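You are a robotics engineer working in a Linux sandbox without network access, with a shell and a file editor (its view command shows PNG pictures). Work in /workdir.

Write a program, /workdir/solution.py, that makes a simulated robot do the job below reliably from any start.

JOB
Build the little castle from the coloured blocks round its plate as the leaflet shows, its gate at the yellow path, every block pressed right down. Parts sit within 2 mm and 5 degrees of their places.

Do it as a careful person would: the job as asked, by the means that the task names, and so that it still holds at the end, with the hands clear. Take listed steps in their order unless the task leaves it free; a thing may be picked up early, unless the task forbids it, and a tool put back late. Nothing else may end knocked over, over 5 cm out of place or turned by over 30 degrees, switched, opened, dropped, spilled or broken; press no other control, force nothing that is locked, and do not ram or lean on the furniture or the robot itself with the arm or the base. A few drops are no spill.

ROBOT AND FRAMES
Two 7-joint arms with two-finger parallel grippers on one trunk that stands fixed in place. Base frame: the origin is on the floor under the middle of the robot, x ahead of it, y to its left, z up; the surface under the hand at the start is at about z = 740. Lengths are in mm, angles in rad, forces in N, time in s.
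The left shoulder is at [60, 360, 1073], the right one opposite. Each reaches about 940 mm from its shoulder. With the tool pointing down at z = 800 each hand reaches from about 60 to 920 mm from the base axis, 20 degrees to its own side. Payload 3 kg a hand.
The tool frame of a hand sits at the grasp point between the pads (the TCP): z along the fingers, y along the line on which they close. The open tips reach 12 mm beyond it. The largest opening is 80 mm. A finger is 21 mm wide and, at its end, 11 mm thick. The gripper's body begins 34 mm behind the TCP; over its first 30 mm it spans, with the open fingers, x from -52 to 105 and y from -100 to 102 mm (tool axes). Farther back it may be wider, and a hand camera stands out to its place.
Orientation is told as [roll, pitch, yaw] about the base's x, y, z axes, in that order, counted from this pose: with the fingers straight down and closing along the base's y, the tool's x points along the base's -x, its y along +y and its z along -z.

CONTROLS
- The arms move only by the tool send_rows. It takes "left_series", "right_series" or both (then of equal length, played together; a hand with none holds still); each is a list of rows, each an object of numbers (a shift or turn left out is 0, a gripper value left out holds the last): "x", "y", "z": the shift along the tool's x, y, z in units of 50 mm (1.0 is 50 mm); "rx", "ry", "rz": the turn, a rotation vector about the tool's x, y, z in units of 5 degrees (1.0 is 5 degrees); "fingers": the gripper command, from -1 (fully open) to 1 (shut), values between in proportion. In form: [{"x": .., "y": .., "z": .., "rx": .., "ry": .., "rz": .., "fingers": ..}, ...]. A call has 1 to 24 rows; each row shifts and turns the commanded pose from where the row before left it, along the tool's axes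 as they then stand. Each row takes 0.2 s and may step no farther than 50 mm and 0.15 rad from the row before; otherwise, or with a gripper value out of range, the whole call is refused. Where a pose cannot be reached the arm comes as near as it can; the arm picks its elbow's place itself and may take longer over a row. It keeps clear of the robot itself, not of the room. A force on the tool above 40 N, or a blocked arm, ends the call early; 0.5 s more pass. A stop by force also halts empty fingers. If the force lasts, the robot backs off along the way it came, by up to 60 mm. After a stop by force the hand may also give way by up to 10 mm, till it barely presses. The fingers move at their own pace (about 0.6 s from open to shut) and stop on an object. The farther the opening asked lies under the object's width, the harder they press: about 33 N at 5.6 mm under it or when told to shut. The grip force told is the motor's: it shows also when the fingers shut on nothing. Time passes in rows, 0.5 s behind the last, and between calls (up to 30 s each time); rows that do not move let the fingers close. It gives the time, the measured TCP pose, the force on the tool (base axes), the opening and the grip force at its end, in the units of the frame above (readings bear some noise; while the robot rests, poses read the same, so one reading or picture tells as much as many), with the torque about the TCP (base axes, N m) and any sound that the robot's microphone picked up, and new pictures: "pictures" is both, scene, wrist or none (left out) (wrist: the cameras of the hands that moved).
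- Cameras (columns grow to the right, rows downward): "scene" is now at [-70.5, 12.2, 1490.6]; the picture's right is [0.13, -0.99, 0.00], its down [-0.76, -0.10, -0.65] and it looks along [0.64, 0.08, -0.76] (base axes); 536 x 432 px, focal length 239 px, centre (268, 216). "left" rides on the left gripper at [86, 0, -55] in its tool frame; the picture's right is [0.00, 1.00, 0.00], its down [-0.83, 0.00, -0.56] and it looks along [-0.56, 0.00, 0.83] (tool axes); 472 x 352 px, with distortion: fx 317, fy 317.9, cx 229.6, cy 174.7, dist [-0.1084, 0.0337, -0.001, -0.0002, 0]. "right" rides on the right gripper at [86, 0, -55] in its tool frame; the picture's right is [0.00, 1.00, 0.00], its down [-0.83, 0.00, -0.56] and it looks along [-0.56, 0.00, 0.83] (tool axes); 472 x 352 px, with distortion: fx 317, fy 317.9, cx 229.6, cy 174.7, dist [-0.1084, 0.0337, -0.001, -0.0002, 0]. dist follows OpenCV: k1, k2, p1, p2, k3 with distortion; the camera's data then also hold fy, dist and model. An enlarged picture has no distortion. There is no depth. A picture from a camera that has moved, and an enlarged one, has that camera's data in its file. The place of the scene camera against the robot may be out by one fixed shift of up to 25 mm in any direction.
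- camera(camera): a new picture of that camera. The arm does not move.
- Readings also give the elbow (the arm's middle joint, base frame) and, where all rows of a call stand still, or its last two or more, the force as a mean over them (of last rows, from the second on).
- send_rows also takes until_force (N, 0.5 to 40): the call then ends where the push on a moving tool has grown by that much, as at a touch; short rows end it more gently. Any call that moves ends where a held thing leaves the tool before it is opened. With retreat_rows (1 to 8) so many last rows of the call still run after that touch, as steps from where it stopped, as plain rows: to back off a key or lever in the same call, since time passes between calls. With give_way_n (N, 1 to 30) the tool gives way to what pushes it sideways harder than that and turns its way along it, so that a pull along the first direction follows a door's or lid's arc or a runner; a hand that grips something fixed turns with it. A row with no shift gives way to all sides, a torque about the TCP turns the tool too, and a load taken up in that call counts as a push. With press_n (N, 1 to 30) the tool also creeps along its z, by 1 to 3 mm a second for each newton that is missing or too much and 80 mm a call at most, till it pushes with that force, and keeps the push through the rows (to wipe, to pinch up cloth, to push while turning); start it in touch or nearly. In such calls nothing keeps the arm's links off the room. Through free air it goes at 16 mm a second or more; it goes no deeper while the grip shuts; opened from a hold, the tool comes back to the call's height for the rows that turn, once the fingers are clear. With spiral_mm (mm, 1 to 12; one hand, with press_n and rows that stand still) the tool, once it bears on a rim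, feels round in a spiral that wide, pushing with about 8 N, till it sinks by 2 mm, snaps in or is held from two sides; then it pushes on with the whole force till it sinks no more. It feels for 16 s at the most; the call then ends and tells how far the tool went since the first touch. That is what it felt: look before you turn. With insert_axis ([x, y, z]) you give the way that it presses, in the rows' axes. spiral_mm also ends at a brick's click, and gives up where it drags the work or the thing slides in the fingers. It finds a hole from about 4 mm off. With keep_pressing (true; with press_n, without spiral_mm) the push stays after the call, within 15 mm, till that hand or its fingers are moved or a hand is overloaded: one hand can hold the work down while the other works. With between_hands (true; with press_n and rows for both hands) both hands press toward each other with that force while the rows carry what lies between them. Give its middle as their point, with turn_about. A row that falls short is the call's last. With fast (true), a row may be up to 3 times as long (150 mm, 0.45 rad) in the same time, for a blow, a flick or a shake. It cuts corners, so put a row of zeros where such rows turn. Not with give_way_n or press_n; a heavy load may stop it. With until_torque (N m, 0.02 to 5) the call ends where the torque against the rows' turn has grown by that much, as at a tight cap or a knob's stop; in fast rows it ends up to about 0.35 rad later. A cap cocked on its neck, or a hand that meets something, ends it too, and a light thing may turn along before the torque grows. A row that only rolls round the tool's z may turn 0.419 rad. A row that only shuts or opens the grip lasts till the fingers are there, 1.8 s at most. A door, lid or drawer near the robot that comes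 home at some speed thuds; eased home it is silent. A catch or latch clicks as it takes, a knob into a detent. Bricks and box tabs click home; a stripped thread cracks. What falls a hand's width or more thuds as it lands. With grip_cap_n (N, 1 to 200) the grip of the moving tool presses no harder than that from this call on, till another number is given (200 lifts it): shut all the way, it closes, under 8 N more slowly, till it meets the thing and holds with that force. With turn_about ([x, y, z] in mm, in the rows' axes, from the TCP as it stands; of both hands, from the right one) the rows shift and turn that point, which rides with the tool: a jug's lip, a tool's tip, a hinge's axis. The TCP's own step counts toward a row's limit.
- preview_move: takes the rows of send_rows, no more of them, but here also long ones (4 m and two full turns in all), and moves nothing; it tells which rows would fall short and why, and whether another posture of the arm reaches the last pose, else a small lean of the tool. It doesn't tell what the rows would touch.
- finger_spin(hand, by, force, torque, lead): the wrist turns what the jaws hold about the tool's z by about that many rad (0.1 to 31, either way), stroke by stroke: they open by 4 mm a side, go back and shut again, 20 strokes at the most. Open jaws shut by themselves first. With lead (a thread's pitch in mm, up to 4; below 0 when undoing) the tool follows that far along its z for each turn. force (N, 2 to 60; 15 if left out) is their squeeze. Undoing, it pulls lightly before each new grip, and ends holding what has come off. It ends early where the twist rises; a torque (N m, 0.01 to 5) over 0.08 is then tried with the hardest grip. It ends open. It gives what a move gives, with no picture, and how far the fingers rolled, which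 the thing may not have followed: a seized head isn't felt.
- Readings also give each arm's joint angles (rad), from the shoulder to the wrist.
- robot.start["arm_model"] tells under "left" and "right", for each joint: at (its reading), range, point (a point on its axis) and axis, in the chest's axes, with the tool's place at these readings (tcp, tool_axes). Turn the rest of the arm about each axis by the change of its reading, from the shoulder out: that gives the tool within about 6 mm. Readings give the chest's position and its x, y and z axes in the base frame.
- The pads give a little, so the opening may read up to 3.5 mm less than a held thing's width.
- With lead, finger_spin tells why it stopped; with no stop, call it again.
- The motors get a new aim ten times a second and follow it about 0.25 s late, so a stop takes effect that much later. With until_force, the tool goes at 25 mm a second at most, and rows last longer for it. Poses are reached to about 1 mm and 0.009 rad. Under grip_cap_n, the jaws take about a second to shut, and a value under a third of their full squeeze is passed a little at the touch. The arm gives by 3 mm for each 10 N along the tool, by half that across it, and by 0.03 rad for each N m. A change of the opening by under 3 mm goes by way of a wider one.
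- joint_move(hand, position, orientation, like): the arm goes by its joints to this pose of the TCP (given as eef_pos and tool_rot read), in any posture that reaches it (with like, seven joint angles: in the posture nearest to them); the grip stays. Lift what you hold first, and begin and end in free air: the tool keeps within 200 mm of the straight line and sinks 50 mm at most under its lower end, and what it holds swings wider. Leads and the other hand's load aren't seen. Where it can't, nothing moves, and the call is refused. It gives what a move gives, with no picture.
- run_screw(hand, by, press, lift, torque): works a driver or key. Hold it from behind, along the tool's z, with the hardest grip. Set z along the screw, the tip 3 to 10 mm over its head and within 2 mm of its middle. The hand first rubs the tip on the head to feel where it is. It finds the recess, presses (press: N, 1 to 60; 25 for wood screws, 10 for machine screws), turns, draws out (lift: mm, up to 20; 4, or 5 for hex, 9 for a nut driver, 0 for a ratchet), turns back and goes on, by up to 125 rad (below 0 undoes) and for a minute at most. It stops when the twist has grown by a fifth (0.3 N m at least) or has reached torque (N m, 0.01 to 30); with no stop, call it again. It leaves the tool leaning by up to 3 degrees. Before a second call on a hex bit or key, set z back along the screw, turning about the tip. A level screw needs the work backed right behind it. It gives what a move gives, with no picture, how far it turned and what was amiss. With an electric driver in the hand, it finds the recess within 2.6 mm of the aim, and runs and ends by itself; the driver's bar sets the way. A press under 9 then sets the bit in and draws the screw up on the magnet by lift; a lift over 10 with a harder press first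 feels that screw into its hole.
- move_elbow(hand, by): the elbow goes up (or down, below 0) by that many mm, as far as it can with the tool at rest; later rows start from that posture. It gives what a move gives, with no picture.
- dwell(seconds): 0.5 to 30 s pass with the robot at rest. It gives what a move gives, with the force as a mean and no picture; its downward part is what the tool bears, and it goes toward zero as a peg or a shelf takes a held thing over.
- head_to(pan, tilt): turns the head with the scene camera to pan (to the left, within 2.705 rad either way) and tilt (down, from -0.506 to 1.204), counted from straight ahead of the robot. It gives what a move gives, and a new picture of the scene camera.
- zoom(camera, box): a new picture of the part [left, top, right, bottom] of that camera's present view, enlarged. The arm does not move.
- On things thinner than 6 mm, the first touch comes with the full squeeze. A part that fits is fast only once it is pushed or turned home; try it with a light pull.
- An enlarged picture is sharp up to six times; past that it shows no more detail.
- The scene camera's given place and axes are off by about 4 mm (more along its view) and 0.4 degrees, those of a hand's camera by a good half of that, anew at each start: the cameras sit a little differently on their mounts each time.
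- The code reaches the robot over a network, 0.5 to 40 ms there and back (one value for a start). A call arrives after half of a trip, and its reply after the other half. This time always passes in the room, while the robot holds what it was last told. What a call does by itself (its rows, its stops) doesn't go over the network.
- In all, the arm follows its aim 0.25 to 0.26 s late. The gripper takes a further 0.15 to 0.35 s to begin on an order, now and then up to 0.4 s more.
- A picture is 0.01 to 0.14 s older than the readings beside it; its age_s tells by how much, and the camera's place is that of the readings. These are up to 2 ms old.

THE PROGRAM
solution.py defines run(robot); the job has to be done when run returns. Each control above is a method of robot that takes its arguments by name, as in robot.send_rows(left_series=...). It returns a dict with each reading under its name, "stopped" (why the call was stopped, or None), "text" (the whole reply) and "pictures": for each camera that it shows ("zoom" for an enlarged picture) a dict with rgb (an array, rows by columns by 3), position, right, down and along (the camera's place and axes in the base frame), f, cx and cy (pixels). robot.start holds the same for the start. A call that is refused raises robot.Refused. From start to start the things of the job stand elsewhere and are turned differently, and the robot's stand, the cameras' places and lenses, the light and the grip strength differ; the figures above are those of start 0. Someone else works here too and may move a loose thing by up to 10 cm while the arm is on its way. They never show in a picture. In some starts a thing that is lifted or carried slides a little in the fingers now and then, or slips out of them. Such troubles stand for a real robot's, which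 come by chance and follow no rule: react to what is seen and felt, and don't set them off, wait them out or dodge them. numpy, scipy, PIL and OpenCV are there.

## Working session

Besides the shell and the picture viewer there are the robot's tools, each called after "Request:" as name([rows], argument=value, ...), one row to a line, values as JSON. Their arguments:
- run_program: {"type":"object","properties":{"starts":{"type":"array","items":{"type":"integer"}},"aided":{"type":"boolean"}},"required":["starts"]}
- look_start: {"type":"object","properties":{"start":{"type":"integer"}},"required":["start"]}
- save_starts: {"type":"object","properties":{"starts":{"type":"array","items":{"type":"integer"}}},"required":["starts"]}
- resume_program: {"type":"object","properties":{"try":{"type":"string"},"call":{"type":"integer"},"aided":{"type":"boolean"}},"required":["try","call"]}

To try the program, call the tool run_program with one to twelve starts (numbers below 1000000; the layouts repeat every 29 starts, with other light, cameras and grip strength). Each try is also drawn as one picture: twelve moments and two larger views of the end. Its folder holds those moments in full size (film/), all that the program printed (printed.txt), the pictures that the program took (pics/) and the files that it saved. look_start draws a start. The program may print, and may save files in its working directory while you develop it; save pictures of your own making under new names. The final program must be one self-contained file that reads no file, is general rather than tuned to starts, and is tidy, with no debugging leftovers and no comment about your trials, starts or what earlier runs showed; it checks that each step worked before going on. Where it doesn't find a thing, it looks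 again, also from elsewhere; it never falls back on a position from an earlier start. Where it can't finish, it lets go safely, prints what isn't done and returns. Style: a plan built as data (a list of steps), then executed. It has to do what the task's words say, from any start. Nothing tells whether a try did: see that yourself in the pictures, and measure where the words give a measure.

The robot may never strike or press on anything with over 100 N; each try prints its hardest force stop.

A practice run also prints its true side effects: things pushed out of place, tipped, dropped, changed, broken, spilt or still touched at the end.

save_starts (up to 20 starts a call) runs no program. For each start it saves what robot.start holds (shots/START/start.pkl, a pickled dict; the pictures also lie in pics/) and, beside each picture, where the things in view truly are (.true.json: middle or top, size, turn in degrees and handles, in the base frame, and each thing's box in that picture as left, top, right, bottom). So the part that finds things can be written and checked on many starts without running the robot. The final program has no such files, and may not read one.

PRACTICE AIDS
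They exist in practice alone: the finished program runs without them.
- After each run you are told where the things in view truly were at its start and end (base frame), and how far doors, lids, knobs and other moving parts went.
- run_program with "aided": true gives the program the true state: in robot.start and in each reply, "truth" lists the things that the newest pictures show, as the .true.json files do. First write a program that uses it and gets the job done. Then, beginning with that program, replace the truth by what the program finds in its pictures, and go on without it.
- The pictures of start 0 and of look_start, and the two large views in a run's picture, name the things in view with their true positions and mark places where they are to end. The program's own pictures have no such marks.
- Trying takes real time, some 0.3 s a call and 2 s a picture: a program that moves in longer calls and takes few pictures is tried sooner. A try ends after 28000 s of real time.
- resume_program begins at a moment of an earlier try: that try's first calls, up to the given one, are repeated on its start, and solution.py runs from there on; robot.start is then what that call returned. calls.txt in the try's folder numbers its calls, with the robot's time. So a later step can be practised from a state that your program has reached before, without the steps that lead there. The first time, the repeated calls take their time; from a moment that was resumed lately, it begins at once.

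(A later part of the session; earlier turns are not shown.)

```bash
cd /workdir; cat src/e_build.py; cat src/dev.py
```

```text
# ---------------------------------------------------------------- choosing moves

# An arm takes a block with the tool at grasp (in the block's frame), its fingers this far open
# beforehand, and brings it to the pose goal.
Move = namedtuple("Move", "arm block grasp opening goal")


def symmetries(studs):
    return [spin((0, 0, quarter * np.pi / 2)) for quarter in (range(4) if studs == 1 else (0, 2))]


def width_across(block, grasp):
    return np.abs(grasp[:3, 1]) @ (2 * half_length(block.studs), WIDTH, HEIGHT)


def crowding(arm, pose, gap, obstacles):
    """How tight the way straight down to a pose is; infinite if it is blocked or out of reach."""
    if not (arm.reaches(pose) and arm.reaches(lifted(pose, HOVER))):
        return np.inf
    gaps = np.min([obstacles.gaps(arm.spheres(lifted(pose, height), gap)) for height in (0, 15, 40)], 0)
    strain = max(np.linalg.norm(arm.wrist(pose) - arm.shoulder) - 660, 0) + 60 * max(abs(np.subtract(*arm.angles(pose)[1:])) - 2, 0)
    return (np.maximum(14 - gaps, 0) ** 2).sum() + strain if gaps.min() > 2 else np.inf


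def best_opening(arm, block, grasp, obstacles):
    """The crowding of a grasp, and the opening of the fingers with which it is least."""
    openings = {min(width_across(block, grasp) + 2 * margin, OPEN) for margin in (4, 7, 12)}
    return min((crowding(arm, block.pose @ grasp, opening, obstacles), opening) for opening in openings)


def direct_moves(site, block, seat, loose):
    """The (cost, move) pairs that take an upright block straight to its seat."""
    moves = []
    offsets = [offset for offset in (0, 8, -8, 16, -16, 30, -30) if abs(offset) < half_length(block.studs) - 14]
    for arm in site.arms if block.upright() else []:
        obstacles = site.obstacles(arm, loose)
        for offset, symmetry in itertools.product(offsets, symmetries(block.studs)):
            grasp = symmetry @ frame((offset, 0, GRIP_HEIGHT), pointing_down(0, 0, 0))
            at_block, opening = best_opening(arm, block, grasp, obstacles)
            for goal in [seat.pose @ other for other in symmetries(block.studs) if at_block < np.inf]:
                turning = abs(arm.angles(block.pose @ grasp)[1] - arm.angles(goal @ grasp)[1])
                cost = at_block + crowding(arm, goal @ grasp, WIDTH + 10, obstacles) + offset ** 2 / 3 + 5 * turning
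                if cost < np.inf:
                    moves.append((cost, Move(arm, block, grasp, opening, goal)))
    return moves


def feasible(site, move):
    """Whether there is a clear way for a move that the arm can follow."""
    arm = move.arm
    grip, release = move.block.pose @ move.grasp, move.goal @ move.grasp
    there = site.route(arm, arm.aim, lifted(grip, HOVER), move.opening)
    onward = site.route(arm, lifted(grip, HOVER), lifted(release, HOVER), move.opening)
    return there is not None and onward is not None and arm.can_follow(there + [grip] + onward + [release])


def first_feasible(site, moves):
    for _, move in sorted(moves, key=lambda pair: pair[0])[:12]:
        site.park([other for other in site.arms if other is not move.arm])
        if feasible(site, move):
            return move
    return None


@lru_cache(None)
def any_grasps(studs):
    """Grasps from all sides on each pair of faces that the fingers can span."""
    half = np.array([half_length(studs), WIDTH / 2, COURSE / 2])
    spots = {0: [(0, y, z) for y in (-8, 0, 8) for z in (8, 20, 32)] if studs <= 2 else [],
             1: [(x, 0, z) for x in {0, half[0] - 12, 12 - half[0]} for z in (8, 20, 32)],
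             2: [(x, y, HEIGHT / 2) for x in stud_places(studs) for y in (-3, 3)]}
    grasps = []
    for axis, sign, angle in itertools.product(range(3), (1, -1), np.radians(np.arange(0, 360, 7.5))):
        closing = sign * np.eye(3)[axis]
        along = turn(closing * angle) @ np.eye(3)[axis - 1]
        rotation = np.c_[np.cross(closing, along), closing, along]
        grasps += [frame(spot - PAD_CENTRE * along, rotation) for spot in spots[axis]]
    return grasps


def free_spots(site, others, near):
    """Places on the table with room around them, the best first."""
    plate = transform(site.plate, corners((-PLATE_HALF[0], -PLATE_HALF[1], 0), (*PLATE_HALF, 0)))[:, :2]
    hull = cv2.convexHull(np.vstack([plate, *site.ground]).astype(np.float32))
    grid = Map(hull.min((0, 1)), hull.max((0, 1)), 20.0)
    points = np.array([point for point in grid.points(TABLE_Z + 5).reshape(-1, 3)
                       if cv2.pointPolygonTest(hull, tuple(point[:2]), True) > 10])
    room = Boxes(site.fixtures()[1:] + [box for other in others for box in other.boxes()]).distance(points)
    merit = np.minimum(room, 85) - 0.06 * np.linalg.norm(points - near, axis=1)
    spots = []
    for point in points[room > 30][np.argsort(-merit[room > 30])]:
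        if all(np.linalg.norm(point - spot) > 50 for spot in spots):
            spots.append(point)
    return spots


def set_down_poses(site, arm, block, grasps, rests, near, useful):
    """The (cost, grasp, goal) options for putting a block on a free spot, spot by spot."""
    others = [other for other in site.loose if other is not block]
    for spot, rest in itertools.product(free_spots(site, others, near)[:14], rests):
        options = []
        for yaw in np.radians(np.arange(0, 360, 30)):
            placed = block.at(level(*spot[:2], 0, yaw) @ rest)
            if site.obstacles(arm, others).distances(transform(placed.pose, block_points(block.studs)))[1:].min() < 15:
                continue
            obstacles = site.obstacles(arm, others + [placed])
            costs = [(cost + crowding(arm, placed.pose @ grasp, min(width_across(block, grasp) + 12, OPEN), obstacles),
                      grasp, placed.pose) for cost, grasp in grasps]
            costs = [option for option in costs if option[0] < np.inf]
            if costs and useful(placed, others):
                options += costs
        if options:
            yield options


def relay(site, block, rests, near, useful):
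    """A move that puts a block down elsewhere, resting in one of the given ways, so that useful(block, others)."""
    for arm in sorted(site.arms, key=lambda arm: np.linalg.norm(block.centre() - arm.shoulder)):
        obstacles = site.obstacles(arm)
        for rest in rests:
            grasps, openings = [], {}
            for grasp in any_grasps(block.studs):
                leans = [np.arccos(np.clip(-(pose @ grasp)[2, 2], -1, 1)) for pose in (block.pose, rest)]
                if max(leans) < 1.1:
                    cost, openings[id(grasp)] = best_opening(arm, block, grasp, obstacles)
                    off_centre = np.linalg.norm(grasp[:3, 3] - (0, 0, COURSE / 2))
                    grasps.append((cost + 60 * max(leans) ** 2 + off_centre, grasp))
            grasps = sorted((pair for pair in grasps if pair[0] < np.inf), key=lambda pair: pair[0])[:20]
            for options in set_down_poses(site, arm, block, grasps, [rest] if grasps else [], near, useful):
                move = first_feasible(site, [(cost, Move(arm, block, grasp, openings[id(grasp)], goal))
                                             for cost, grasp, goal in options])
                if move:
                    return move
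    return None


def choose_move(site, seat):
    """The next move toward filling a seat, and whether it is the one that fills it."""
    def ready(block, others):
        return bool(direct_moves(site, block, seat, others + [block]))

    blocks = [block for block in site.loose if (block.colour, block.studs) == (seat.colour, seat.studs)]
    if not blocks:
        raise Mishap("no such block is to be seen")
    side = np.sign(round(transform(inverse(site.plate), seat.centre())[1])) * site.plate[:3, 1]
    move = first_feasible(site, [(cost - side @ block.centre(), move) for block in blocks
                                 for cost, move in direct_moves(site, block, seat, site.loose)])
    if move:
        return move, True
    for block in sorted(blocks, key=lambda block: (not block.upright(), -side @ block.centre())):
        move = relay(site, block, resting(block.studs, TABLE_Z)[:1], seat.centre(), ready)
        if move:
            return move, False
    raise Mishap("the hands can't get at the block")


# ---------------------------------------------------------------- making moves

def let_go(arm, opening):
    arm.fingers(opening)
    arm.load = None
    arm.move(lifted(arm.aim, HOVER))


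def pick(site, move):
    arm, block = move.arm, move.block
    site.travel(arm, lifted(block.pose @ move.grasp, HOVER), move.opening)
    site.confirm(block, arm.look())
    above = lifted(block.pose @ move.grasp, 45)
    arm.move(above)
    arm.trim(above)
    if arm.feel(DOWN, [(45, 5)], 6):
        let_go(arm, move.opening)
        raise Mishap("the fingers met something beside the block")
    arm.fingers(0)
    if not -3.5 < arm.gap - width_across(block, move.grasp) < 1.5:
        let_go(arm, move.opening)
        raise Mishap("the fingers did not close on the block")
    site.loose.remove(block)
    arm.load = block.at(inverse(move.grasp))
    arm.move(lifted(arm.aim, HOVER))


def measure_load(arm):
    """Find how the block sits between the pads: it can slide and swing there, but no more."""
    picture, expected = arm.look(), arm.load.at(arm.tool @ arm.load.pose)

    def pose_of(values):
        return arm.tool @ frame((values[0], 0, values[1]), turn((0, values[2], 0))) @ arm.load.pose

    block, agreeing = fit_block(expected, pose_of, (5, 2, 0.05), [picture], (12, 8, 5, 3, 1.5, 1, 1))
    if agreeing < 30 or match(block, [picture]).fill < 0.9:
        raise Mishap("the block is not in the fingers as it should be")
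    if abs(block.centre()[2] - expected.centre()[2]) < 2.5 and apart(block.pose, expected.pose)[1] < 0.07:
        block, _ = fit_block(expected, pose_of, (5, 1e-3, 1e-5), [picture], (8, 5, 3, 1.5, 1))
    arm.load = block.at(inverse(arm.tool) @ block.pose)


def put_down(site, arm, goal):
    """Set the load on the table."""
    site.travel(arm, lifted(goal @ inverse(arm.load.pose), HOVER))
    measure_load(arm)
    arm.move(lifted(goal @ inverse(arm.load.pose), 25))
    if not arm.feel(DOWN, [(18, 5), (15, 1.25)], 4):
        raise Mishap("the table is not where it should be")
    site.loose.append(arm.load.at(goal))
    let_go(arm, arm.gap + 12)


def shy_of_neighbours(site, seat):
    """A small shift that takes a block clear of those that it will touch in its course."""
    shift = np.zeros(3)
    points = transform(seat.pose, block_points(seat.studs))
    for other in site.built:
        body = Boxes(other.boxes()[:1])
        for way in np.vstack([site.plate[:3, :2].T, -site.plate[:3, :2].T]):
            beside = abs(other.pose[2, 3] - seat.pose[2, 3]) < 5 and body.distance(points).min() < 2
            shift += 3.5 * way * (beside and body.distance(points + 3.5 * way).min() > 3.5)
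    return shift


def tamp(site, arm, seat):
    """Press on a block's end studs with the shut fingers, which also measures how high it sits."""
    tools = [seat.pose @ symmetry @ frame((0, 0, HEIGHT + FINGER_REACH), pointing_down(0, 0, 0))
             for symmetry in symmetries(seat.studs)]
    tool = min(tools, key=lambda pose: apart(pose, arm.aim)[1])
    highest = -np.inf
    for place in sorted(set(stud_places(seat.studs)[[0, -1]])):
        top = frame(place * seat.pose[:3, 0]) @ tool
        arm.move(lifted(top, 25), 0)
        arm.feel(DOWN, [(20, 4), (20, 1.25)], PRESS_FORCE + 6)
        highest = max(highest, arm.tool[2, 3] - top[2, 3])
        arm.move(lifted(top, 25))
    arm.move(lifted(tool, 45), WIDTH + 10)
    return highest


def press_home(site, arm, seat):
    """Press the load onto the studs of its seat."""
    site.travel(arm, lifted(seat.pose @ inverse(arm.load.pose), HOVER))
    shy = frame(shy_of_neighbours(site, seat))
    for _ in range(3):
        measure_load(arm)
        seated = seat.pose @ inverse(arm.load.pose)
        arm.move(lifted(shy @ seated, 62))
        arm.trim(lifted(shy @ seated, 62))
        if not arm.feel(DOWN, [(37, 5)], 6):
            arm.trim(lifted(seated, 25))
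            arm.feel(DOWN, [(21, 2.6), (17, 1.25)], PRESS_FORCE)
        height = arm.tool[2, 3] - seated[2, 3]
        if height < 7:
            break
        arm.move(lifted(arm.aim, HOVER - height))
    else:
        raise Mishap("the block does not go onto its studs")
    site.built.append(seat)
    let_go(arm, WIDTH + 10)
    site.verify(seat, arm.look())
    if abs(height) > 0.8:
        tamp(site, arm, seat)


def recover(site):
    """Free the hands after a mishap, and have the table surveyed anew."""
    site.surveyed = False
    for arm in site.arms:
        if arm.load is not None and arm.gap < WIDTH - 8:
            arm.load = None
        if arm.load is not None:
            rests = resting(arm.load.studs, TABLE_Z)[:1]
            for options in set_down_poses(site, arm, arm.load, [(0, inverse(arm.load.pose))], rests, arm.tool[:3, 3],
                                          lambda *_: True):
                put_down(site, arm, min(options, key=lambda option: option[0])[2])
                break


def advance(site, slot):
    """Make one move toward filling a slot. Gives whether it is filled."""
    if not site.calibrated:
        site.find_plate()
    if not site.surveyed:
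        site.survey()
    move, final = choose_move(site, site.seat(slot))
    pick(site, move)
    if final:
        press_home(site, move.arm, move.block.at(move.goal))
    else:
        put_down(site, move.arm, move.goal)
    return final


def fill(site, slot):
    mishap = None
    for _ in range(ATTEMPTS):
        try:
            if mishap:
                recover(site)
            mishap = None
            if advance(site, slot):
                return True
        except Mishap as error:
            mishap = error
            print("Step %d, %s block: %s." % (slot.step, COLOURS[slot.colour], error))
    return False


def run(robot):
    site = Site(robot)
    for slot in PLAN:
        if not fill(site, slot):
            print("not done", slot)
            break
    site.park(site.arms)


# ======== DEV HARNESS ========
import pickle, time, traceback, sys
np.set_printoptions(precision=2, suppress=True, linewidth=200)
LOG = []
import builtins
TXT = []
def print(*a, **k):
    line = " ".join(map(str, a)); TXT.append(line)
    if line.startswith(("Step", "DONE", "Traceback", "Not", "not", "The", "SUMMARY")): builtins.print(line)

class Recorder:
    def __init__(self, robot):
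        self._r = robot; self.start = robot.start; self.Refused = robot.Refused; self.n = 0; self.truth = robot.start.get("truth"); self.last = robot.start
        LOG.append(("start", {}, robot.start))
    def __getattr__(self, name):
        f = getattr(self._r, name)
        def call(**kw):
            self.n += 1
            try:
                r = f(**kw)
            except self.Refused as e:
                print("   #%d %s REFUSED %s" % (self.n, name, e)); LOG.append((name, kw, str(e))); raise
            LOG.append((name, kw, r))
            if r.get("truth"): self.truth = r["truth"]
            if name == "preview_move" and "fall short" in r["text"]: print("   #%d preview: %s" % (self.n, r["text"][:400]))
            if name == "send_rows":
                self.last = r
                h = "left" if "left_series" in kw else "right"
                odd = r["stopped"] or "out of reach" in r["text"] or "sound" in r["text"].lower() or "heard" in r["text"].lower()
                opts = {k: v for k, v in kw.items() if not k.endswith("_series")}
                if odd or opts or VERBOSE:
                    print("   #%d t=%.1f %s %d rows %s -> %s %s F=%s gap %.1f elbow z %.0f | %s" % (self.n, r["t"], h, len(kw[h + "_series"]), opts or "", np.array(r[h + "_eef_pos"]), np.round(r[h + "_tool_rot"], 3).tolist(), np.array(r[h + "_force"]), r[h + "_finger_gap"], r[h + "_elbow"][2], (r["stopped"] or "").replace("the force on the tool changed by as much as was asked; the commanded pose now lies on the row's line, as far along as the tool got", "touch")))
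                    extra = [l for l in r["text"].split("\n") if not l.startswith(("t:", "left_", "right_", "chest", "head"))]
                    extra = [l for l in extra if "joints allow" not in l and l != r["stopped"]]
                    if odd and extra: print("      text:", " / ".join(extra)[:400])
            return r
        return call
VERBOSE = False
REC = None

def bs(b):
    return "%s%d c=%s yaw %.1f%s" % (COLOURS[b.colour], b.studs, b.centre().round(1), np.degrees(heading(b.pose)), "" if b.upright() else " NOT UPRIGHT z=%s" % b.pose[:3, 2])

def vs_truth(b):
    t = REC.truth
    if not t: return ""
    things = t["things"] if isinstance(t, dict) else t
    things = [x for x in things if "centre" in x]
    if not things: return ""
    x = min(things, key=lambda x: np.linalg.norm(np.array(x["centre"]) - b.centre()))
    per = 90 if b.studs == 1 else 180
    return " | truth %s d=%s dyaw %.1f tilt %s" % (x["name"][:5], (b.centre() - x["centre"]).round(1), (np.degrees(heading(b.pose)) - x.get("yaw", 0) + per / 2) % per - per / 2, x.get("tilt"))

def hook(owner, name, after=None, before=None):
    g = globals()
    f = g[name] if owner is None else getattr(owner, name)
    def w(*a, **k):
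        t0 = time.process_time()
        if before: before(*a, **k)
        try:
            r = f(*a, **k)
        except Mishap as e:
            print("  !! #%d %s: %s" % (REC.n, name, e)); raise
        if after: after(r, time.process_time() - t0, *a, **k)
        return r
    if owner is None: g[name] = w
    else: setattr(owner, name, w)

def _cal(r, dt, albums, plate):
    print("calibrate %.1fs views %s plate %s yaw %.2f (rough %s %.1f)" % (dt, [len(a) for a in albums], r[0][:3, 3], np.degrees(heading(r[0])), plate[:3, 3], np.degrees(heading(plate))))
    for m in r[1]:
        d = inverse(NOMINAL_MOUNT) @ m; print("   mount", d[:3, 3], np.degrees(turn_vector(d[:3, :3])))
hook(None, "calibrate", _cal)
def _sur(r, dt, site):
    print("#%d survey %.1fs: %d loose, leaflet %s yaw %.1f" % (REC.n, dt, len(site.loose), site.leaflet[:3, 3], np.degrees(heading(site.leaflet))))
    for b in site.loose: print("     ", bs(b))
hook(Site, "survey", _sur)
_old = {}
hook(Site, "confirm", lambda r, dt, site, b, p: print("  #%d confirm %s moved %s%s" % (REC.n, bs(b), (b.centre() - _old["c"]).round(1), vs_truth(b))), lambda site, b, p: _old.update(c=b.centre()))
def _mv(r, dt, site, seat):
    m = r[0]
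    print(" #%d move %.1fs %s %s %s grasp %s lean %.0f open %.0f -> %s" % (REC.n, dt, "FINAL" if r[1] else "RELAY", m.arm.name, bs(m.block), m.grasp[:3, 3], np.degrees(np.arccos(np.clip(-(m.block.pose @ m.grasp)[2, 2], -1, 1))), m.opening, bs(m.block.at(m.goal))))
hook(None, "choose_move", _mv)
def _ml(r, dt, arm):
    d = arm.load.pose @ inverse(_old["l"])
    print("  #%d load shift %s pitch %.1f%s" % (REC.n, d[:3, 3], np.degrees(turn_vector(d[:3, :3])[1]), vs_truth(arm.load.at(arm.tool @ arm.load.pose))))
hook(None, "measure_load", _ml, lambda arm: _old.update(l=arm.load.pose))
hook(None, "fill", None, lambda site, slot: print("== #%d t=%.0f" % (REC.n, REC.last["t"]), slot))
hook(Site, "verify", lambda r, dt, site, seat, p: print("  #%d verify off %s %s%s" % (REC.n, r[0].centre() - seat.centre(), np.round(r[1], 2), vs_truth(seat))))
hook(None, "tamp", lambda r, dt, *a: print("  #%d tamp %.1f" % (REC.n, r)))
for _n in ("pick", "press_home", "put_down"): hook(None, _n)
def _lg(arm, opening):
    if arm.load is not None: print("  #%d release %s" % (REC.n, bs(arm.load.at(arm.tool @ arm.load.pose))))
hook(None, "let_go", None, _lg)

_run = run
def run(robot):
    global REC
    REC = Recorder(robot)
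    t0 = time.time()
    try:
        _run(REC)
    except Exception:
        print(traceback.format_exc())
    print("DONE calls %d sim %.0f s real %.0f s cpu %.0f s" % (REC.n, REC.last["t"], time.time() - t0, time.process_time()))
    if type(robot).__name__ != "Offline":
        open("dev.txt", "w").write("\n".join(TXT) + "\n")
        def strip(r):
            return r if isinstance(r, str) else {**r, "pictures": {k: {a: b for a, b in v.items() if a != "rgb"} for k, v in (r.get("pictures") or {}).items()}}
        pickle.dump([(n, kw, strip(r)) for n, kw, r in LOG], open("log.pkl", "wb"))
```

```bash
cd /workdir; cat tmp/off.py; ls runs runs/015_start11 runs/015_start11/pics | head -150
```

```text
"""offline helpers: load a run's log"""
import sys, pickle, glob, time; sys.path.insert(0,'/workdir')
import solution as S
from solution import *
from PIL import Image
class FakeArm: pass
def load(run):
    d=glob.glob(f'/workdir/runs/{run}' if isinstance(run,str) else f'/workdir/runs/{run:03d}_*')[0]
    log=pickle.load(open(d+'/log.pkl','rb'))
    files={}
    for f in sorted(glob.glob(d+'/pics/*.png'),key=lambda f:int(f.split('/')[-1].split('_')[0])): files.setdefault(f.split('_')[-1][:-4],[]).append(f)
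    for name,kw,r in log:
        if isinstance(r,str): continue
        for k,v in r['pictures'].items():
            v['file']=files[k].pop(0); v['rgb']=np.array(Image.open(v['file']).convert('RGB'))
    return log
def shots(log, mounts=None):
    """[(n, name, data, tool, gap, truth)]"""
    out=[]; last=log[0][2]
    for n,(name,kw,r) in enumerate(log):
        if isinstance(r,str): continue
        if 'left_eef_pos' in r and name!='preview_move': last=r
        if name=='camera' and kw['camera']!='scene':
            h=kw['camera']
            out.append((n,h,r['pictures'][h],frame(last[h+'_eef_pos'],pointing_down(*last[h+'_tool_rot'])),last[h+'_finger_gap'],r.get('truth')))
    return out
def pic(s, mounts):
    a=FakeArm(); a.tool=s[3]; a.gap=s[4]; a.mount=mounts[s[1]]
    p=Picture(s[2],a); p.n=s[0]; p.hand=s[1]; p.truth=s[5]; p.gap=s[4]
    return p
def calib(log):
    sh=shots(log); nom={'left':NOMINAL_MOUNT,'right':NOMINAL_MOUNT}
    p0=pic(sh[0],nom)
    sc=[r for nm,kw,r in log if nm=='head_to'][-1]
    rough=spot_plate(Picture(sc['pictures']['scene']),(200,-700),(950,700))
    pl=spot_plate(p0,rough[:2,3]-260,rough[:2,3]+260)
    al=[[pic(s,nom) for s in sh[1:9] if s[1]==h] for h in ('left','right')]
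    pl,m=S.calibrate.__closure__[2].cell_contents(al,pl) if False else raw('calibrate')(al,pl)
    return pl,dict(zip(('left','right'),m))
def raw(name):
    f=getattr(S,name)
    while getattr(f,'__closure__',None):
        c=[x.cell_contents for x in f.__closure__ if callable(x.cell_contents) and getattr(x.cell_contents,'__name__','')==name]
        if not c: break
        f=c[0]
    return f
PAL=np.array([(150,120,90),(200,200,200),(255,0,0),(0,200,0),(0,0,255),(255,255,0),(0,0,0)],np.uint8)
def draw(p, blocks=(), scale=1, labels=False):
    im=PAL[p.labels] if labels else p.rgb.clip(0,255).astype(np.uint8)
    im=cv2.resize(im,None,fx=scale,fy=scale,interpolation=cv2.INTER_NEAREST if labels else cv2.INTER_CUBIC)
    for b in blocks:
        sh,pose=(b.shape,b.pose) if hasattr(b,'shape') else b
        _,px,_=p.outline(sh,inverse(p.camera)@pose)
        for u,v in (px+0.5)*scale:
            if 0<=u<im.shape[1] and 0<=v<im.shape[0]: cv2.circle(im,(int(u),int(v)),1 if scale>1 else 0,(255,0,255),-1)
    cv2.putText(im,str(getattr(p,'n','')),(4,16),0,0.6,(255,255,255),2)
    return im
def mosaic(ims, cols, path='/workdir/tmp/m.png'):
    h=max(i.shape[0] for i in ims); w=max(i.shape[1] for i in ims)
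    rows=-(-len(ims)//cols); out=np.zeros((rows*h,cols*w,3),np.uint8)
    for k,i in enumerate(ims): out[k//cols*h:k//cols*h+i.shape[0],k%cols*w:k%cols*w+i.shape[1]]=i
    Image.fromarray(out).save(path)
import json
def files(run):
    """shots from the picture files alone (camera's own pose)"""
    out=[]
    for f in sorted(glob.glob(f'/workdir/runs/{run}/pics/*.png')):
        n,h=f.split('/')[-1][:-4].split('_')
        if int(n)==0 or h not in('left','right'): continue
        d=json.load(open(f[:-3]+'json')); d['rgb']=np.array(Image.open(f).convert('RGB'))
        R=np.c_[d['right'],d['down'],d['along']]; u,_,vt=np.linalg.svd(R)
        out.append((int(n),h,d,frame(d['position'],u@vt)@inverse(NOMINAL_MOUNT),80,None))
    return out
def calib_files(sh, xy):
    nom={'left':NOMINAL_MOUNT,'right':NOMINAL_MOUNT}
    al=[[pic(s,nom) for s in sh[1:9] if s[1]==h] for h in ('left','right')]
    pl,m=raw('calibrate')(al,level(*xy,749,0))
    return pl,dict(zip(('left','right'),m))
PLATES={0:(488,40),3:(488,-160),4:(588,-60),11:(588,-60),15:(588,-10),19:(588,-110)}
runs:
002_start1
003_start0
004_start0
005_start0
006_start0
007_start0
008_start0
009_start0
010_start0
011_start0
012_start11
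013_start0
014_start0
014_start11
014_start15
014_start19
014_start3
014_start4
015_start0
015_start11

runs/015_start11:
calls.txt
dev.txt
film
film.png
log.pkl
pics
printed.txt
solution.py

runs/015_start11/pics:
000_left.json
000_left.png
000_right.json
000_right.png
000_scene.json
000_scene.png
004_scene.json
004_scene.png
007_right.json
007_right.png
011_left.json
011_left.png
014_left.json
014_left.png
018_left.json
018_left.png
021_left.json
021_left.png
027_right.json
027_right.png
029_right.json
029_right.png
033_right.json
033_right.png
036_right.json
036_right.png
042_left.json
042_left.png
044_left.json
044_left.png
046_left.json
046_left.png
049_left.json
049_left.png
053_right.json
053_right.png
055_right.json
055_right.png
057_right.json
057_right.png
060_right.json
060_right.png
065_left.json
065_left.png
077_left.json
077_left.png
091_left.json
091_left.png
104_right.json
104_right.png
114_right.json
114_right.png
127_right.json
127_right.png
133_left.json
133_left.png
145_left.json
145_left.png
147_left.json
147_left.png
150_left.json
150_left.png
152_left.json
152_left.png
155_right.json
155_right.png
157_right.json
157_right.png
160_right.json
160_right.png
162_right.json
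162_right.png
167_left.json
167_left.png
178_left.json
178_left.png
190_left.json
190_left.png
203_right.json
203_right.png
212_right.json
212_right.png
223_right.json
223_right.png
228_left.json
228_left.png
238_left.json
238_left.png
251_left.json
251_left.png
260_right.json
260_right.png
269_right.json
269_right.png
277_right.json
277_right.png
288_left.json
288_left.png
291_left.json
291_left.png
293_left.json
293_left.png
295_left.json
295_left.png
298_right.json
298_right.png
300_right.json
300_right.png
302_right.json
302_right.png
304_right.json
304_right.png
309_right.json
309_right.png
318_right.json
318_right.png
331_right.json
```

```bash
cd /workdir; cut -c1-230 runs/015_start11/dev.txt | grep -v "until_force" | head -230
```

```text
== #0 t=0 Slot(step=2, colour=4, studs=3, column=0, row=1, course=0, runs='back')
calibrate 1.2s views [4, 4] plate [588.28 -59.81 749.1 ] yaw -0.00 (rough [588. -60. 749.] 0.0)
   mount [-1.52  0.67  2.09] [-0.32  0.04  0.04]
   mount [-0.62 -1.44  1.08] [-0.28  0.16 -0.  ]
#45 survey 20.2s: 17 loose, leaflet [911.53 -23.86 742.  ] yaw -3.9
      red4 c=[ 808.3 -312.1  769. ] yaw 62.7
      red3 c=[ 749.3 -178.5  769. ] yaw 66.4
      red3 c=[677.6 351.7 769. ] yaw 21.1
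      red1 c=[ 677.4 -234.5  769. ] yaw 108.7
      green2 c=[ 597.2 -452.9  769. ] yaw 137.5
      green2 c=[652.9 221.9 769. ] yaw 90.2
      green1 c=[ 821.7 -111.6  769. ] yaw 112.8
      green1 c=[532.6 154.2 769. ] yaw -163.0
      blue3 c=[ 716.3 -501.7  769. ] yaw 78.1
      blue3 c=[732.7 173.4 769. ] yaw 100.9
      blue2 c=[751.6 -32.4 769. ] yaw 122.3
      blue2 c=[602.5 132.  769. ] yaw 114.8
      yellow2 c=[913.3 257.4 769. ] yaw 46.9
      yellow2 c=[846. -37. 769.] yaw 72.6
      yellow2 c=[ 558.3 -316.2  769. ] yaw 110.5
      yellow1 c=[528.7 309.6 769. ] yaw 159.1
      yellow1 c=[ 602.1 -238.8  769. ] yaw -113.9
 #47 move 1.6s FINAL left blue3 c=[732.7 173.4 769. ] yaw 100.9 grasp [-8.  0. 36.] lean 0 open 56 -> blue3 c=[617.1  55.7 778.1] yaw 180.0
  #49 confirm blue3 c=[731.7 173.1 769. ] yaw 100.9 moved [-1.  -0.3  0. ] | truth three d=[0.7 0.1 0. ] dyaw -0.1 tilt 0
  #59 load shift [ 2.11 -0.   -0.  ] pitch 0.0 | truth three d=[-0.9  0.4  0.4] dyaw -0.8 tilt 0
  #68 release blue3 c=[615.9  55.7 779. ] yaw -180.0
  #71 verify off [1.79 0.21 0.  ] [3732.86    1.      0.   3672.72] | truth three d=[ 0.1 -0.3 -0.9] dyaw -0.0 tilt 1
  #78 tamp -0.1
== #78 t=179 Slot(step=2, colour=4, studs=3, column=7, row=1, course=0, runs='back')
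 #80 move 1.4s FINAL right blue3 c=[ 716.3 -501.7  769. ] yaw 78.1 grasp [ 8.  0. 36.] lean 0 open 56 -> blue3 c=[ 617.1 -175.3  778.1] yaw -0.0
  #82 confirm blue3 c=[ 716. -500.  769.] yaw 77.7 moved [-0.3  1.7  0. ] | truth three d=[0. 1. 0.] dyaw -0.3 tilt 0
  #91 load shift [2.22 0.   0.  ] pitch 0.0 | truth three d=[-0.7 -0.5  0.2] dyaw -0.1 tilt 0
  #100 release blue3 c=[ 616.5 -175.2  778.2] yaw -0.1
  #103 verify off [0.06 0.17 0.  ] [3674.6     1.      0.01 3604.65] | truth three d=[ 0.1 -0.3  0.1] dyaw -0.0 tilt 0
== #103 t=217 Slot(step=3, colour=2, studs=3, column=0, row=0, course=0, runs='across')
 #105 move 1.3s FINAL left red3 c=[677.6 351.7 769. ] yaw 21.1 grasp [-8.  0. 36.] lean 0 open 56 -> red3 c=[551.1  22.7 778.1] yaw 90.0
  #108 confirm red3 c=[676.1 351.3 769. ] yaw 21.0 moved [-1.5 -0.5  0. ] | truth three d=[ 0.1 -0.7  0. ] dyaw -0.0 tilt 0
  !! #116 pick: the fingers did not close on the block
Step 3, red block: the fingers did not close on the block.
#134 survey 17.5s: 15 loose, leaflet [911.2  -26.18 742.  ] yaw -3.7
      red4 c=[ 808.5 -312.4  769. ] yaw 62.6
      red3 c=[ 749.5 -178.4  769. ] yaw 66.4
      red3 c=[616.8 312.3 769. ] yaw 17.5
      red1 c=[ 677.6 -234.7  769. ] yaw 108.8
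      green2 c=[ 597.4 -452.6  769. ] yaw 137.4
      green2 c=[652.9 222.  769. ] yaw 89.8
      green1 c=[ 821.7 -111.5  769. ] yaw 112.5
      green1 c=[532.4 154.2 769. ] yaw -163.0
      blue2 c=[751.5 -32.4 769. ] yaw 122.6
      blue2 c=[602.5 132.4 769. ] yaw 115.0
      yellow2 c=[912.7 257.9 769. ] yaw 48.6
      yellow2 c=[846.  -36.9 769. ] yaw 72.4
      yellow2 c=[ 558.6 -315.8  769. ] yaw 110.4
      yellow1 c=[528.5 309.8 769. ] yaw 159.1
      yellow1 c=[ 602.2 -238.6  769. ] yaw 156.4
 #136 move 1.3s FINAL left red3 c=[616.8 312.3 769. ] yaw 17.5 grasp [ 8.  0. 36.] lean 0 open 56 -> red3 c=[551.1  22.7 778.1] yaw -90.0
  #138 confirm red3 c=[615.8 312.2 769. ] yaw 17.3 moved [-1. -0.  0.] | truth three d=[-0.2  0.2  0. ] dyaw 0.3 tilt 0
  #148 load shift [ 2.4  0.  -3.7] pitch -1.1 | truth three d=[-0.5  1.9  3.1] dyaw 0.6 tilt 0
  #157 release red3 c=[550.8  23.9 781.9] yaw -89.9
  #160 verify off [ 0.05 -0.33  0.  ] [3697.12    1.      0.   3653.27] | truth three d=[ 0.1  0.7 -0.9] dyaw -0.0 tilt 1
  #167 tamp -0.0
== #167 t=338 Slot(step=3, colour=2, studs=3, column=5, row=0, course=0, runs='across')
 #169 move 0.8s FINAL right red3 c=[ 749.5 -178.4  769. ] yaw 66.4 grasp [ 8.  0. 36.] lean 0 open 56 -> red3 c=[ 551.1 -142.3  778.1] yaw 90.0
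  #171 confirm red3 c=[ 749.  -177.4  769. ] yaw 66.0 moved [-0.5  1.   0. ] | truth three d=[1.  1.6 0. ] dyaw 0.0 tilt 0
  #180 load shift [1.53 0.   0.  ] pitch -0.0 | truth three d=[-0.5 -0.9 -0.5] dyaw 0.2 tilt 0
  #187 release red3 c=[ 550.9 -142.8  778. ] yaw 90.1
  #190 verify off [-0.27  0.9   0.  ] [3505.74    1.      0.   3354.17] | truth three d=[ 0.1 -0.3  0.1] dyaw -0.0 tilt 0
== #190 t=374 Slot(step=4, colour=3, studs=1, column=0, row=3, course=1, runs='back')
 #192 move 0.7s FINAL left green1 c=[532.4 154.2 769. ] yaw -163.0 grasp [ 0.  0. 36.] lean 0 open 46 -> green1 c=[650.1  55.7 816.1] yaw -90.0
  #194 confirm green1 c=[532.7 153.8 769. ] yaw -161.7 moved [ 0.3 -0.4  0. ] | truth one-s d=[ 0.7 -0.2  0. ] dyaw 0.3 tilt 0
  #204 load shift [0.11 0.   0.  ] pitch -0.0 | truth one-s d=[-0.8  0.3 -0.1] dyaw -0.2 tilt 1
  #213 release green1 c=[649.4  55.8 818.1] yaw -89.8
  #216 verify off [2.65 0.21 0.  ] [1698.6     1.      0.   1685.26] | truth one-s d=[ 0.1 -0.3 -1.9] dyaw -0.0 tilt 0
  #220 tamp 1.9
== #220 t=421 Slot(step=4, colour=3, studs=1, column=7, row=3, course=1, runs='back')
 #222 move 10.1s RELAY right green1 c=[ 821.7 -111.5  769. ] yaw 112.5 grasp [ 0.    8.46 35.47] lean 8 open 56 -> green1 c=[ 775.  -161.7  769. ] yaw 150.0
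  #224 confirm green1 c=[ 821.8 -111.   769. ] yaw 113.4 moved [0.1 0.6 0. ] | truth one-s d=[1.8 1.  0. ] dyaw 0.4 tilt 0
  #233 load shift [ 1.12 -0.    0.  ] pitch -0.0 | truth one-s d=[-0.5 -0.2  0.6] dyaw -0.1 tilt 0
  #235 release green1 c=[ 775.3 -161.4  769.7] yaw 150.0
 #238 move 0.4s FINAL right green1 c=[ 775.  -161.7  769. ] yaw 150.0 grasp [ 0.  0. 36.] lean 0 open 56 -> green1 c=[ 650.1 -175.3  816.1] yaw 180.0
  #240 confirm green1 c=[ 775.1 -161.7  769. ] yaw 149.3 moved [ 0.1 -0.1  0. ] | truth one-s d=[ 1.1 -0.7  0. ] dyaw -0.7 tilt 0
   #248 t=475.4 right 7 rows  -> [ 651.  -176.2  896.9] [0.002, -0.007, 0.0] F=[-1.   0.   0.8] gap 0.0 elbow z 1322 | stopped in row 7 (right hand): the held thing left the tool; the commanded pose is now the measured one
      text: heard: thud
  !! #248 press_home: stopped in row 7 (right hand): the held thing left the tool; the commanded pose is now the measured one
Step 4, green block: stopped in row 7 (right hand): the held thing left the tool; the commanded pose is now the measured one.
#266 survey 13.2s: 12 loose, leaflet [911.94 -23.92 742.  ] yaw -3.9
      red4 c=[ 808.6 -312.2  769. ] yaw 62.9
      red1 c=[ 677.7 -234.5  769. ] yaw 108.5
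      green2 c=[ 597.5 -452.7  769. ] yaw 137.8
      green2 c=[653. 222. 769.] yaw 90.0
      green1 c=[ 722.3 -169.   769. ] yaw 71.8
      blue2 c=[751.8 -32.6 769. ] yaw 122.5
      blue2 c=[602.6 132.3 769. ] yaw 114.8
      yellow2 c=[913.5 257.6 769. ] yaw 47.8
      yellow2 c=[846.5 -37.2 769. ] yaw 72.6
      yellow2 c=[ 558.8 -316.2  769. ] yaw 110.1
      yellow1 c=[528.7 309.6 769. ] yaw 158.6
      yellow1 c=[ 602.7 -239.1  769. ] yaw -113.3
 #267 move 0.3s FINAL right green1 c=[ 722.3 -169.   769. ] yaw 71.8 grasp [ 0.  0. 36.] lean 0 open 56 -> green1 c=[ 650.1 -175.3  816.1] yaw 90.0
  #270 confirm green1 c=[ 721.1 -169.   769. ] yaw 71.8 moved [-1.3 -0.   0. ] | truth one-s d=[ 0.1 -0.   0. ] dyaw 0.8 tilt 0
  #279 load shift [-0.82  0.    0.  ] pitch -0.0 | truth one-s d=[-0.3  0.4 -0.2] dyaw -0.3 tilt 0
  #288 release green1 c=[ 649.7 -175.   817.3] yaw 89.9
  #291 verify off [-3.57  0.47  0.  ] [1735.64    1.      0.   1724.58] | truth one-s d=[ 0.1 -0.3 -1.9] dyaw -0.0 tilt 0
  #295 tamp 1.9
== #295 t=557 Slot(step=4, colour=5, studs=2, column=0, row=0, course=1, runs='back')
 #296 move 0.5s FINAL right yellow2 c=[ 558.8 -316.2  769. ] yaw 110.1 grasp [ 0.  0. 36.] lean 0 open 56 -> yellow2 c=[567.6  55.7 816.1] yaw 180.0
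  #298 confirm yellow2 c=[ 557.6 -315.   769. ] yaw 110.5 moved [-1.2  1.2  0. ] | truth two-s d=[-0.4  1.  -0. ] dyaw 0.5 tilt 0
  #308 load shift [ 1.53 -0.    6.43] pitch -1.7 | truth two-s d=[-0.3  0.4 -1.1] dyaw 0.0 tilt 1
  #314 release yellow2 c=[567.   55.6 817. ] yaw -179.9
  #317 verify off [-2.1   0.41  0.  ] [2142.45    1.      0.   1960.48] | truth two-s d=[ 0.6 -0.3 -1.9] dyaw -0.0 tilt 0
  #324 tamp 1.7
== #324 t=601 Slot(step=4, colour=5, studs=2, column=7, row=0, course=1, runs='back')
 #325 move 2.9s RELAY right yellow2 c=[846.5 -37.2 769. ] yaw 72.6 grasp [ 0.   -5.87 34.78] lean 38 open 80 -> yellow2 c=[ 635.  -341.7  769. ] yaw 180.0
  #328 confirm yellow2 c=[843.9 -36.6 769. ] yaw 73.4 moved [-2.7  0.6  0. ] | truth two-s d=[-1.1  0.4  0. ] dyaw 0.4 tilt 0
  !! #335 pick: the fingers met something beside the block
Step 4, yellow block: the fingers met something beside the block.
#354 survey 8.5s: 10 loose, leaflet [911.07 -23.91 742.  ] yaw -3.8
      red4 c=[ 808.3 -312.4  769. ] yaw 62.9
      red1 c=[ 677.2 -234.6  769. ] yaw 109.0
      green2 c=[ 597.3 -452.6  769. ] yaw 137.5
      green2 c=[652.5 221.7 769. ] yaw 89.9
      blue2 c=[745.7 -30.9 769. ] yaw 120.0
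      blue2 c=[602.2 132.  769. ] yaw 114.7
      yellow2 c=[912.8 257.8 769. ] yaw 47.4
      yellow2 c=[845.7 -37.3 769. ] yaw 73.0
      yellow1 c=[528.6 309.9 769. ] yaw 158.7
      yellow1 c=[ 602.3 -239.   769. ] yaw 157.9
 #355 move 3.1s RELAY right yellow2 c=[845.7 -37.3 769. ] yaw 73.0 grasp [ 0.    1.75 35.03] lean 30 open 80 -> yellow2 c=[ 635.  -341.7  769. ] yaw 0.0
  #358 confirm yellow2 c=[844.2 -36.6 769. ] yaw 73.0 moved [-1.6  0.7  0. ] | truth two-s d=[-0.8  0.4  0. ] dyaw 0.0 tilt 0
  #367 load shift [-1.37  0.    4.  ] pitch -2.0 | truth two-s d=[-0.5  0.3 -1.3] dyaw 0.4 tilt 3
  #369 release yellow2 c=[ 637.  -341.7  767.6] yaw 0.1
 #372 move 0.5s FINAL right yellow2 c=[ 635.  -341.7  769. ] yaw 0.0 grasp [ 0.  0. 36.] lean 0 open 56 -> yellow2 c=[ 567.6 -175.3  816.1] yaw -0.0
  #374 confirm yellow2 c=[ 638.5 -341.9  769. ] yaw 0.2 moved [ 3.5 -0.3  0. ] | truth two-s d=[1.5 0.1 0. ] dyaw 0.2 tilt 0
  #383 load shift [0.93 0.   0.  ] pitch -0.0 | truth two-s d=[ 0.3  0.6 -0.9] dyaw -0.5 tilt 0
  #390 release yellow2 c=[ 567.3 -175.2  817.2] yaw 0.0
  #393 verify off [ 0.42 -0.13  0.  ] [2604.66    1.      0.01 2546.5 ] | truth two-s d=[ 0.6 -0.3 -1.9] dyaw -0.0 tilt 0
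  #400 tamp 2.1
== #400 t=736 Slot(step=5, colour=3, studs=2, column=1, row=0, course=1, runs='across')
 #402 move 1.5s FINAL left green2 c=[652.5 221.7 769. ] yaw 89.9 grasp [ 0.  0. 36.] lean 0 open 56 -> green2 c=[551.1   6.2 816.1] yaw 90.0
  #404 confirm green2 c=[652.2 221.  769. ] yaw 90.4 moved [-0.3 -0.7  0. ] | truth two-s d=[ 0.2 -1.   0. ] dyaw 0.4 tilt 0
  #415 load shift [ 3.02 -0.   -0.  ] pitch -0.0 | truth two-s d=[-0.5  0.9  0.1] dyaw -0.3 tilt 1
  #423 release green2 c=[550.7   7.  817.8] yaw 90.1
  #426 verify off [-0.21 -3.1   0.  ] [2208.77    1.      0.   2199.68] | truth two-s d=[ 0.1  0.2 -1.9] dyaw -0.0 tilt 0
  #433 tamp 1.9
== #433 t=788 Slot(step=5, colour=3, studs=2, column=5, row=0, course=1, runs='across')
 #435 move 1.1s FINAL right green2 c=[ 597.3 -452.6  769. ] yaw 137.5 grasp [ 0.  0. 36.] lean 0 open 56 -> green2 c=[ 551.1 -125.8  816.1] yaw 90.0
  #438 confirm green2 c=[ 595.8 -451.6  769. ] yaw 137.6 moved [-1.5  1.   0. ] | truth two-s d=[-1.2  1.4  0. ] dyaw -0.4 tilt 0
  #449 load shift [ 0.47 -0.    0.  ] pitch -0.0 | truth two-s d=[ 0.2  0.3 -0.6] dyaw -0.2 tilt 0
  #456 release green2 c=[ 550.7 -125.4  817.2] yaw 89.8
  #459 verify off [-0.27  3.82  0.  ] [2129.73    1.      0.   2106.13] | truth two-s d=[ 0.1  0.2 -1.9] dyaw -0.0 tilt 0
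  #466 tamp 1.9
== #466 t=843 Slot(step=6, colour=2, studs=4, column=2, row=0, course=2, runs='across')
 #467 move 0.8s FINAL right red4 c=[ 808.3 -312.4  769. ] yaw 62.9 grasp [ 0.  0. 36.] lean 0 open 56 -> red4 c=[551.1 -59.8 854.1] yaw 90.0
  #470 confirm red4 c=[ 808.  -311.7  769. ] yaw 62.6 moved [-0.3  0.7  0. ] | truth four- d=[1.  0.3 0. ] dyaw -0.4 tilt 0
  #480 load shift [0.27 0.   0.  ] pitch -0.0 | truth four- d=[-0.4 -0.1  0.9] dyaw -0.4 tilt 0
  #488 release red4 c=[550.8 -59.5 858.8] yaw 90.0
  #491 verify off [-0.72  1.02  0.  ] [2356.92    1.      0.01 2181.98] | truth four- d=[ 0.1  0.2 -3.9] dyaw -0.0 tilt 0
  #498 tamp 3.8
== #498 t=890 Slot(step=7, colour=4, studs=2, column=0, row=0, course=2, runs='across')
 #500 move 0.8s FINAL left blue2 c=[602.2 132.  769. ] yaw 114.7 grasp [16. -0. 36.] lean 0 open 56 -> blue2 c=[551.1  39.2 854.1] yaw 90.0
  #502 confirm blue2 c=[601.8 132.7 769. ] yaw 115.0 moved [-0.4  0.6  0. ] | truth two-s d=[-0.2  0.7 -0. ] dyaw -0.0 tilt 0
  #512 load shift [0.09 0.   0.  ] pitch -0.0 | truth two-s d=[0.3 0.7 0.2] dyaw 0.2 tilt 0
  #519 release blue2 c=[550.7  40.1 858.4] yaw 90.2
  #522 verify off [-0.56 -1.28  0.  ] [2582.34    1.      0.02 2533.99] | truth two-s d=[ 1.1  0.2 -3.9] dyaw -0.0 tilt 0
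  #529 tamp 3.9
== #529 t=938 Slot(step=7, colour=4, studs=2, column=6, row=0, course=2, runs='across')
 #531 move 0.8s FINAL right blue2 c=[745.7 -30.9 769. ] yaw 120.0 grasp [ 0.  0. 36.] lean 0 open 56 -> blue2 c=[ 551.1 -158.8  854.1] yaw 90.0
  #534 confirm blue2 c=[744.3 -29.8 769. ] yaw 119.9 moved [-1.4  1.1  0. ] | truth two-s d=[-0.7  1.2  0. ] dyaw -0.1 tilt 0
  #545 load shift [-0.96  0.    2.85] pitch 1.3 | truth two-s d=[ 0.   0.8 -1.6] dyaw 0.2 tilt 0
  #552 release blue2 c=[ 550.5 -157.7  856.5] yaw 90.2
  #555 verify off [-0.72  7.25  0.  ] [2391.82    1.      0.   2313.24] | truth two-s d=[ 0.1  0.2 -3.9] dyaw -0.0 tilt 0
  #562 tamp 4.0
== #562 t=992 Slot(step=8, colour=5, studs=1, column=0, row=0, course=3, runs='across')
 #564 move 0.6s FINAL left yellow1 c=[528.6 309.9 769. ] yaw 158.7 grasp [ 0.  0. 36.] lean 0 open 56 -> yellow1 c=[551.1  55.7 892.1] yaw 180.0
  #566 confirm yellow1 c=[527.8 308.7 769. ] yaw 157.1 moved [-0.9 -1.3  0. ] | truth one-s d=[-0.2 -0.3  0. ] dyaw 0.1 tilt 0
  #575 load shift [ 3.37 -0.    0.  ] pitch 0.0 | truth one-s d=[-0.7  2.   1.3] dyaw 0.1 tilt 1
  #586 load shift [0.04 0.   0.  ] pitch 0.0 | truth one-s d=[-0.1  1.2  0.9] dyaw 0.1 tilt 0
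  #593 load shift [-0.18  0.    0.  ] pitch 0.0 | truth one-s d=[0.2 1.5 1.2] dyaw 0.1 tilt 0
  !! #600 press_home: the block does not go onto its studs
Step 8, yellow block: the block does not go onto its studs.
  #603 load shift [0.11 0.   0.  ] pitch -0.0 | truth one-s d=[0.5 1.1 0.9] dyaw -0.1 tilt 0
  #605 release yellow1 c=[556.8 175.  799.6] yaw -180.0
   #614 t=1063.6 left 7 rows  -> [ 612.1   76.3 1107.9] [-0.014, 0.531, -0.007] F=[-0.4 -0.2 -0.9] gap 80.2 elbow z 1214 | 
      text: left hand out of reach, approached as far as the arm can: row 7 (row 7: joint 1 at its end (1 is at the shoulder); short by 5.0 mm and 0.017 rad)
  !! #614 survey: a pose is out of reach
Step 8, yellow block: a pose is out of reach.
#631 survey 6.2s: 4 loose, leaflet [911.63 -25.79 742.  ] yaw -3.8
      red1 c=[ 677.7 -234.7  769. ] yaw -161.4
      yellow2 c=[913.2 257.3 769. ] yaw 47.1
      yellow1 c=[ 602.2 -238.8  769. ] yaw -114.1
      yellow2 c=[555.1 169.8 772.7] yaw -92.9 NOT UPRIGHT z=[-0.05 -1.    0.  ]
 #632 move 7.2s RELAY right yellow1 c=[ 602.2 -238.8  769. ] yaw -114.1 grasp [ 5.11  0.   35.38] lean 15 open 56 -> yellow1 c=[675.  178.3 769. ] yaw -150.0
  #634 confirm yellow1 c=[ 602.9 -236.5  769. ] yaw -112.9 moved [0.7 2.3 0. ] | truth one-s d=[0.9 2.5 0. ] dyaw 1.1 tilt 0
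  !! #641 pick: the fingers met something beside the block
Step 8, yellow block: the fingers met something beside the block.
   #649 t=1124.5 left 7 rows  -> [ 608.9   74.6 1105.7] [-0.007, 0.536, -0.005] F=[-0.1 -0.2  0.4] gap 80.2 elbow z 1206 | 
      text: left hand out of reach, approached as far as the arm can: row 7 (row 7: joint 1 at its end (1 is at the shoulder); short by 3.0 mm and 0.017 rad)
  !! #649 survey: a pose is out of reach
Step 8, yellow block: a pose is out of reach.
   #656 t=1133.7 left 7 rows  -> [ 611.5   74.7 1107.6] [-0.009, 0.527, -0.004] F=[-0.7 -0.3 -0.2] gap 80.2 elbow z 1207 | 
      text: left hand out of reach, approached as far as the arm can: row 7 (row 7: joint 1 at its end (1 is at the shoulder); short by 5.0 mm and 0.017 rad)
  !! #656 survey: a pose is out of reach
Step 8, yellow block: a pose is out of reach.
not done Slot(step=8, colour=5, studs=1, column=0, row=0, course=3, runs='across')
DONE calls 657 sim 1138 s real 1403 s cpu 130 s
```

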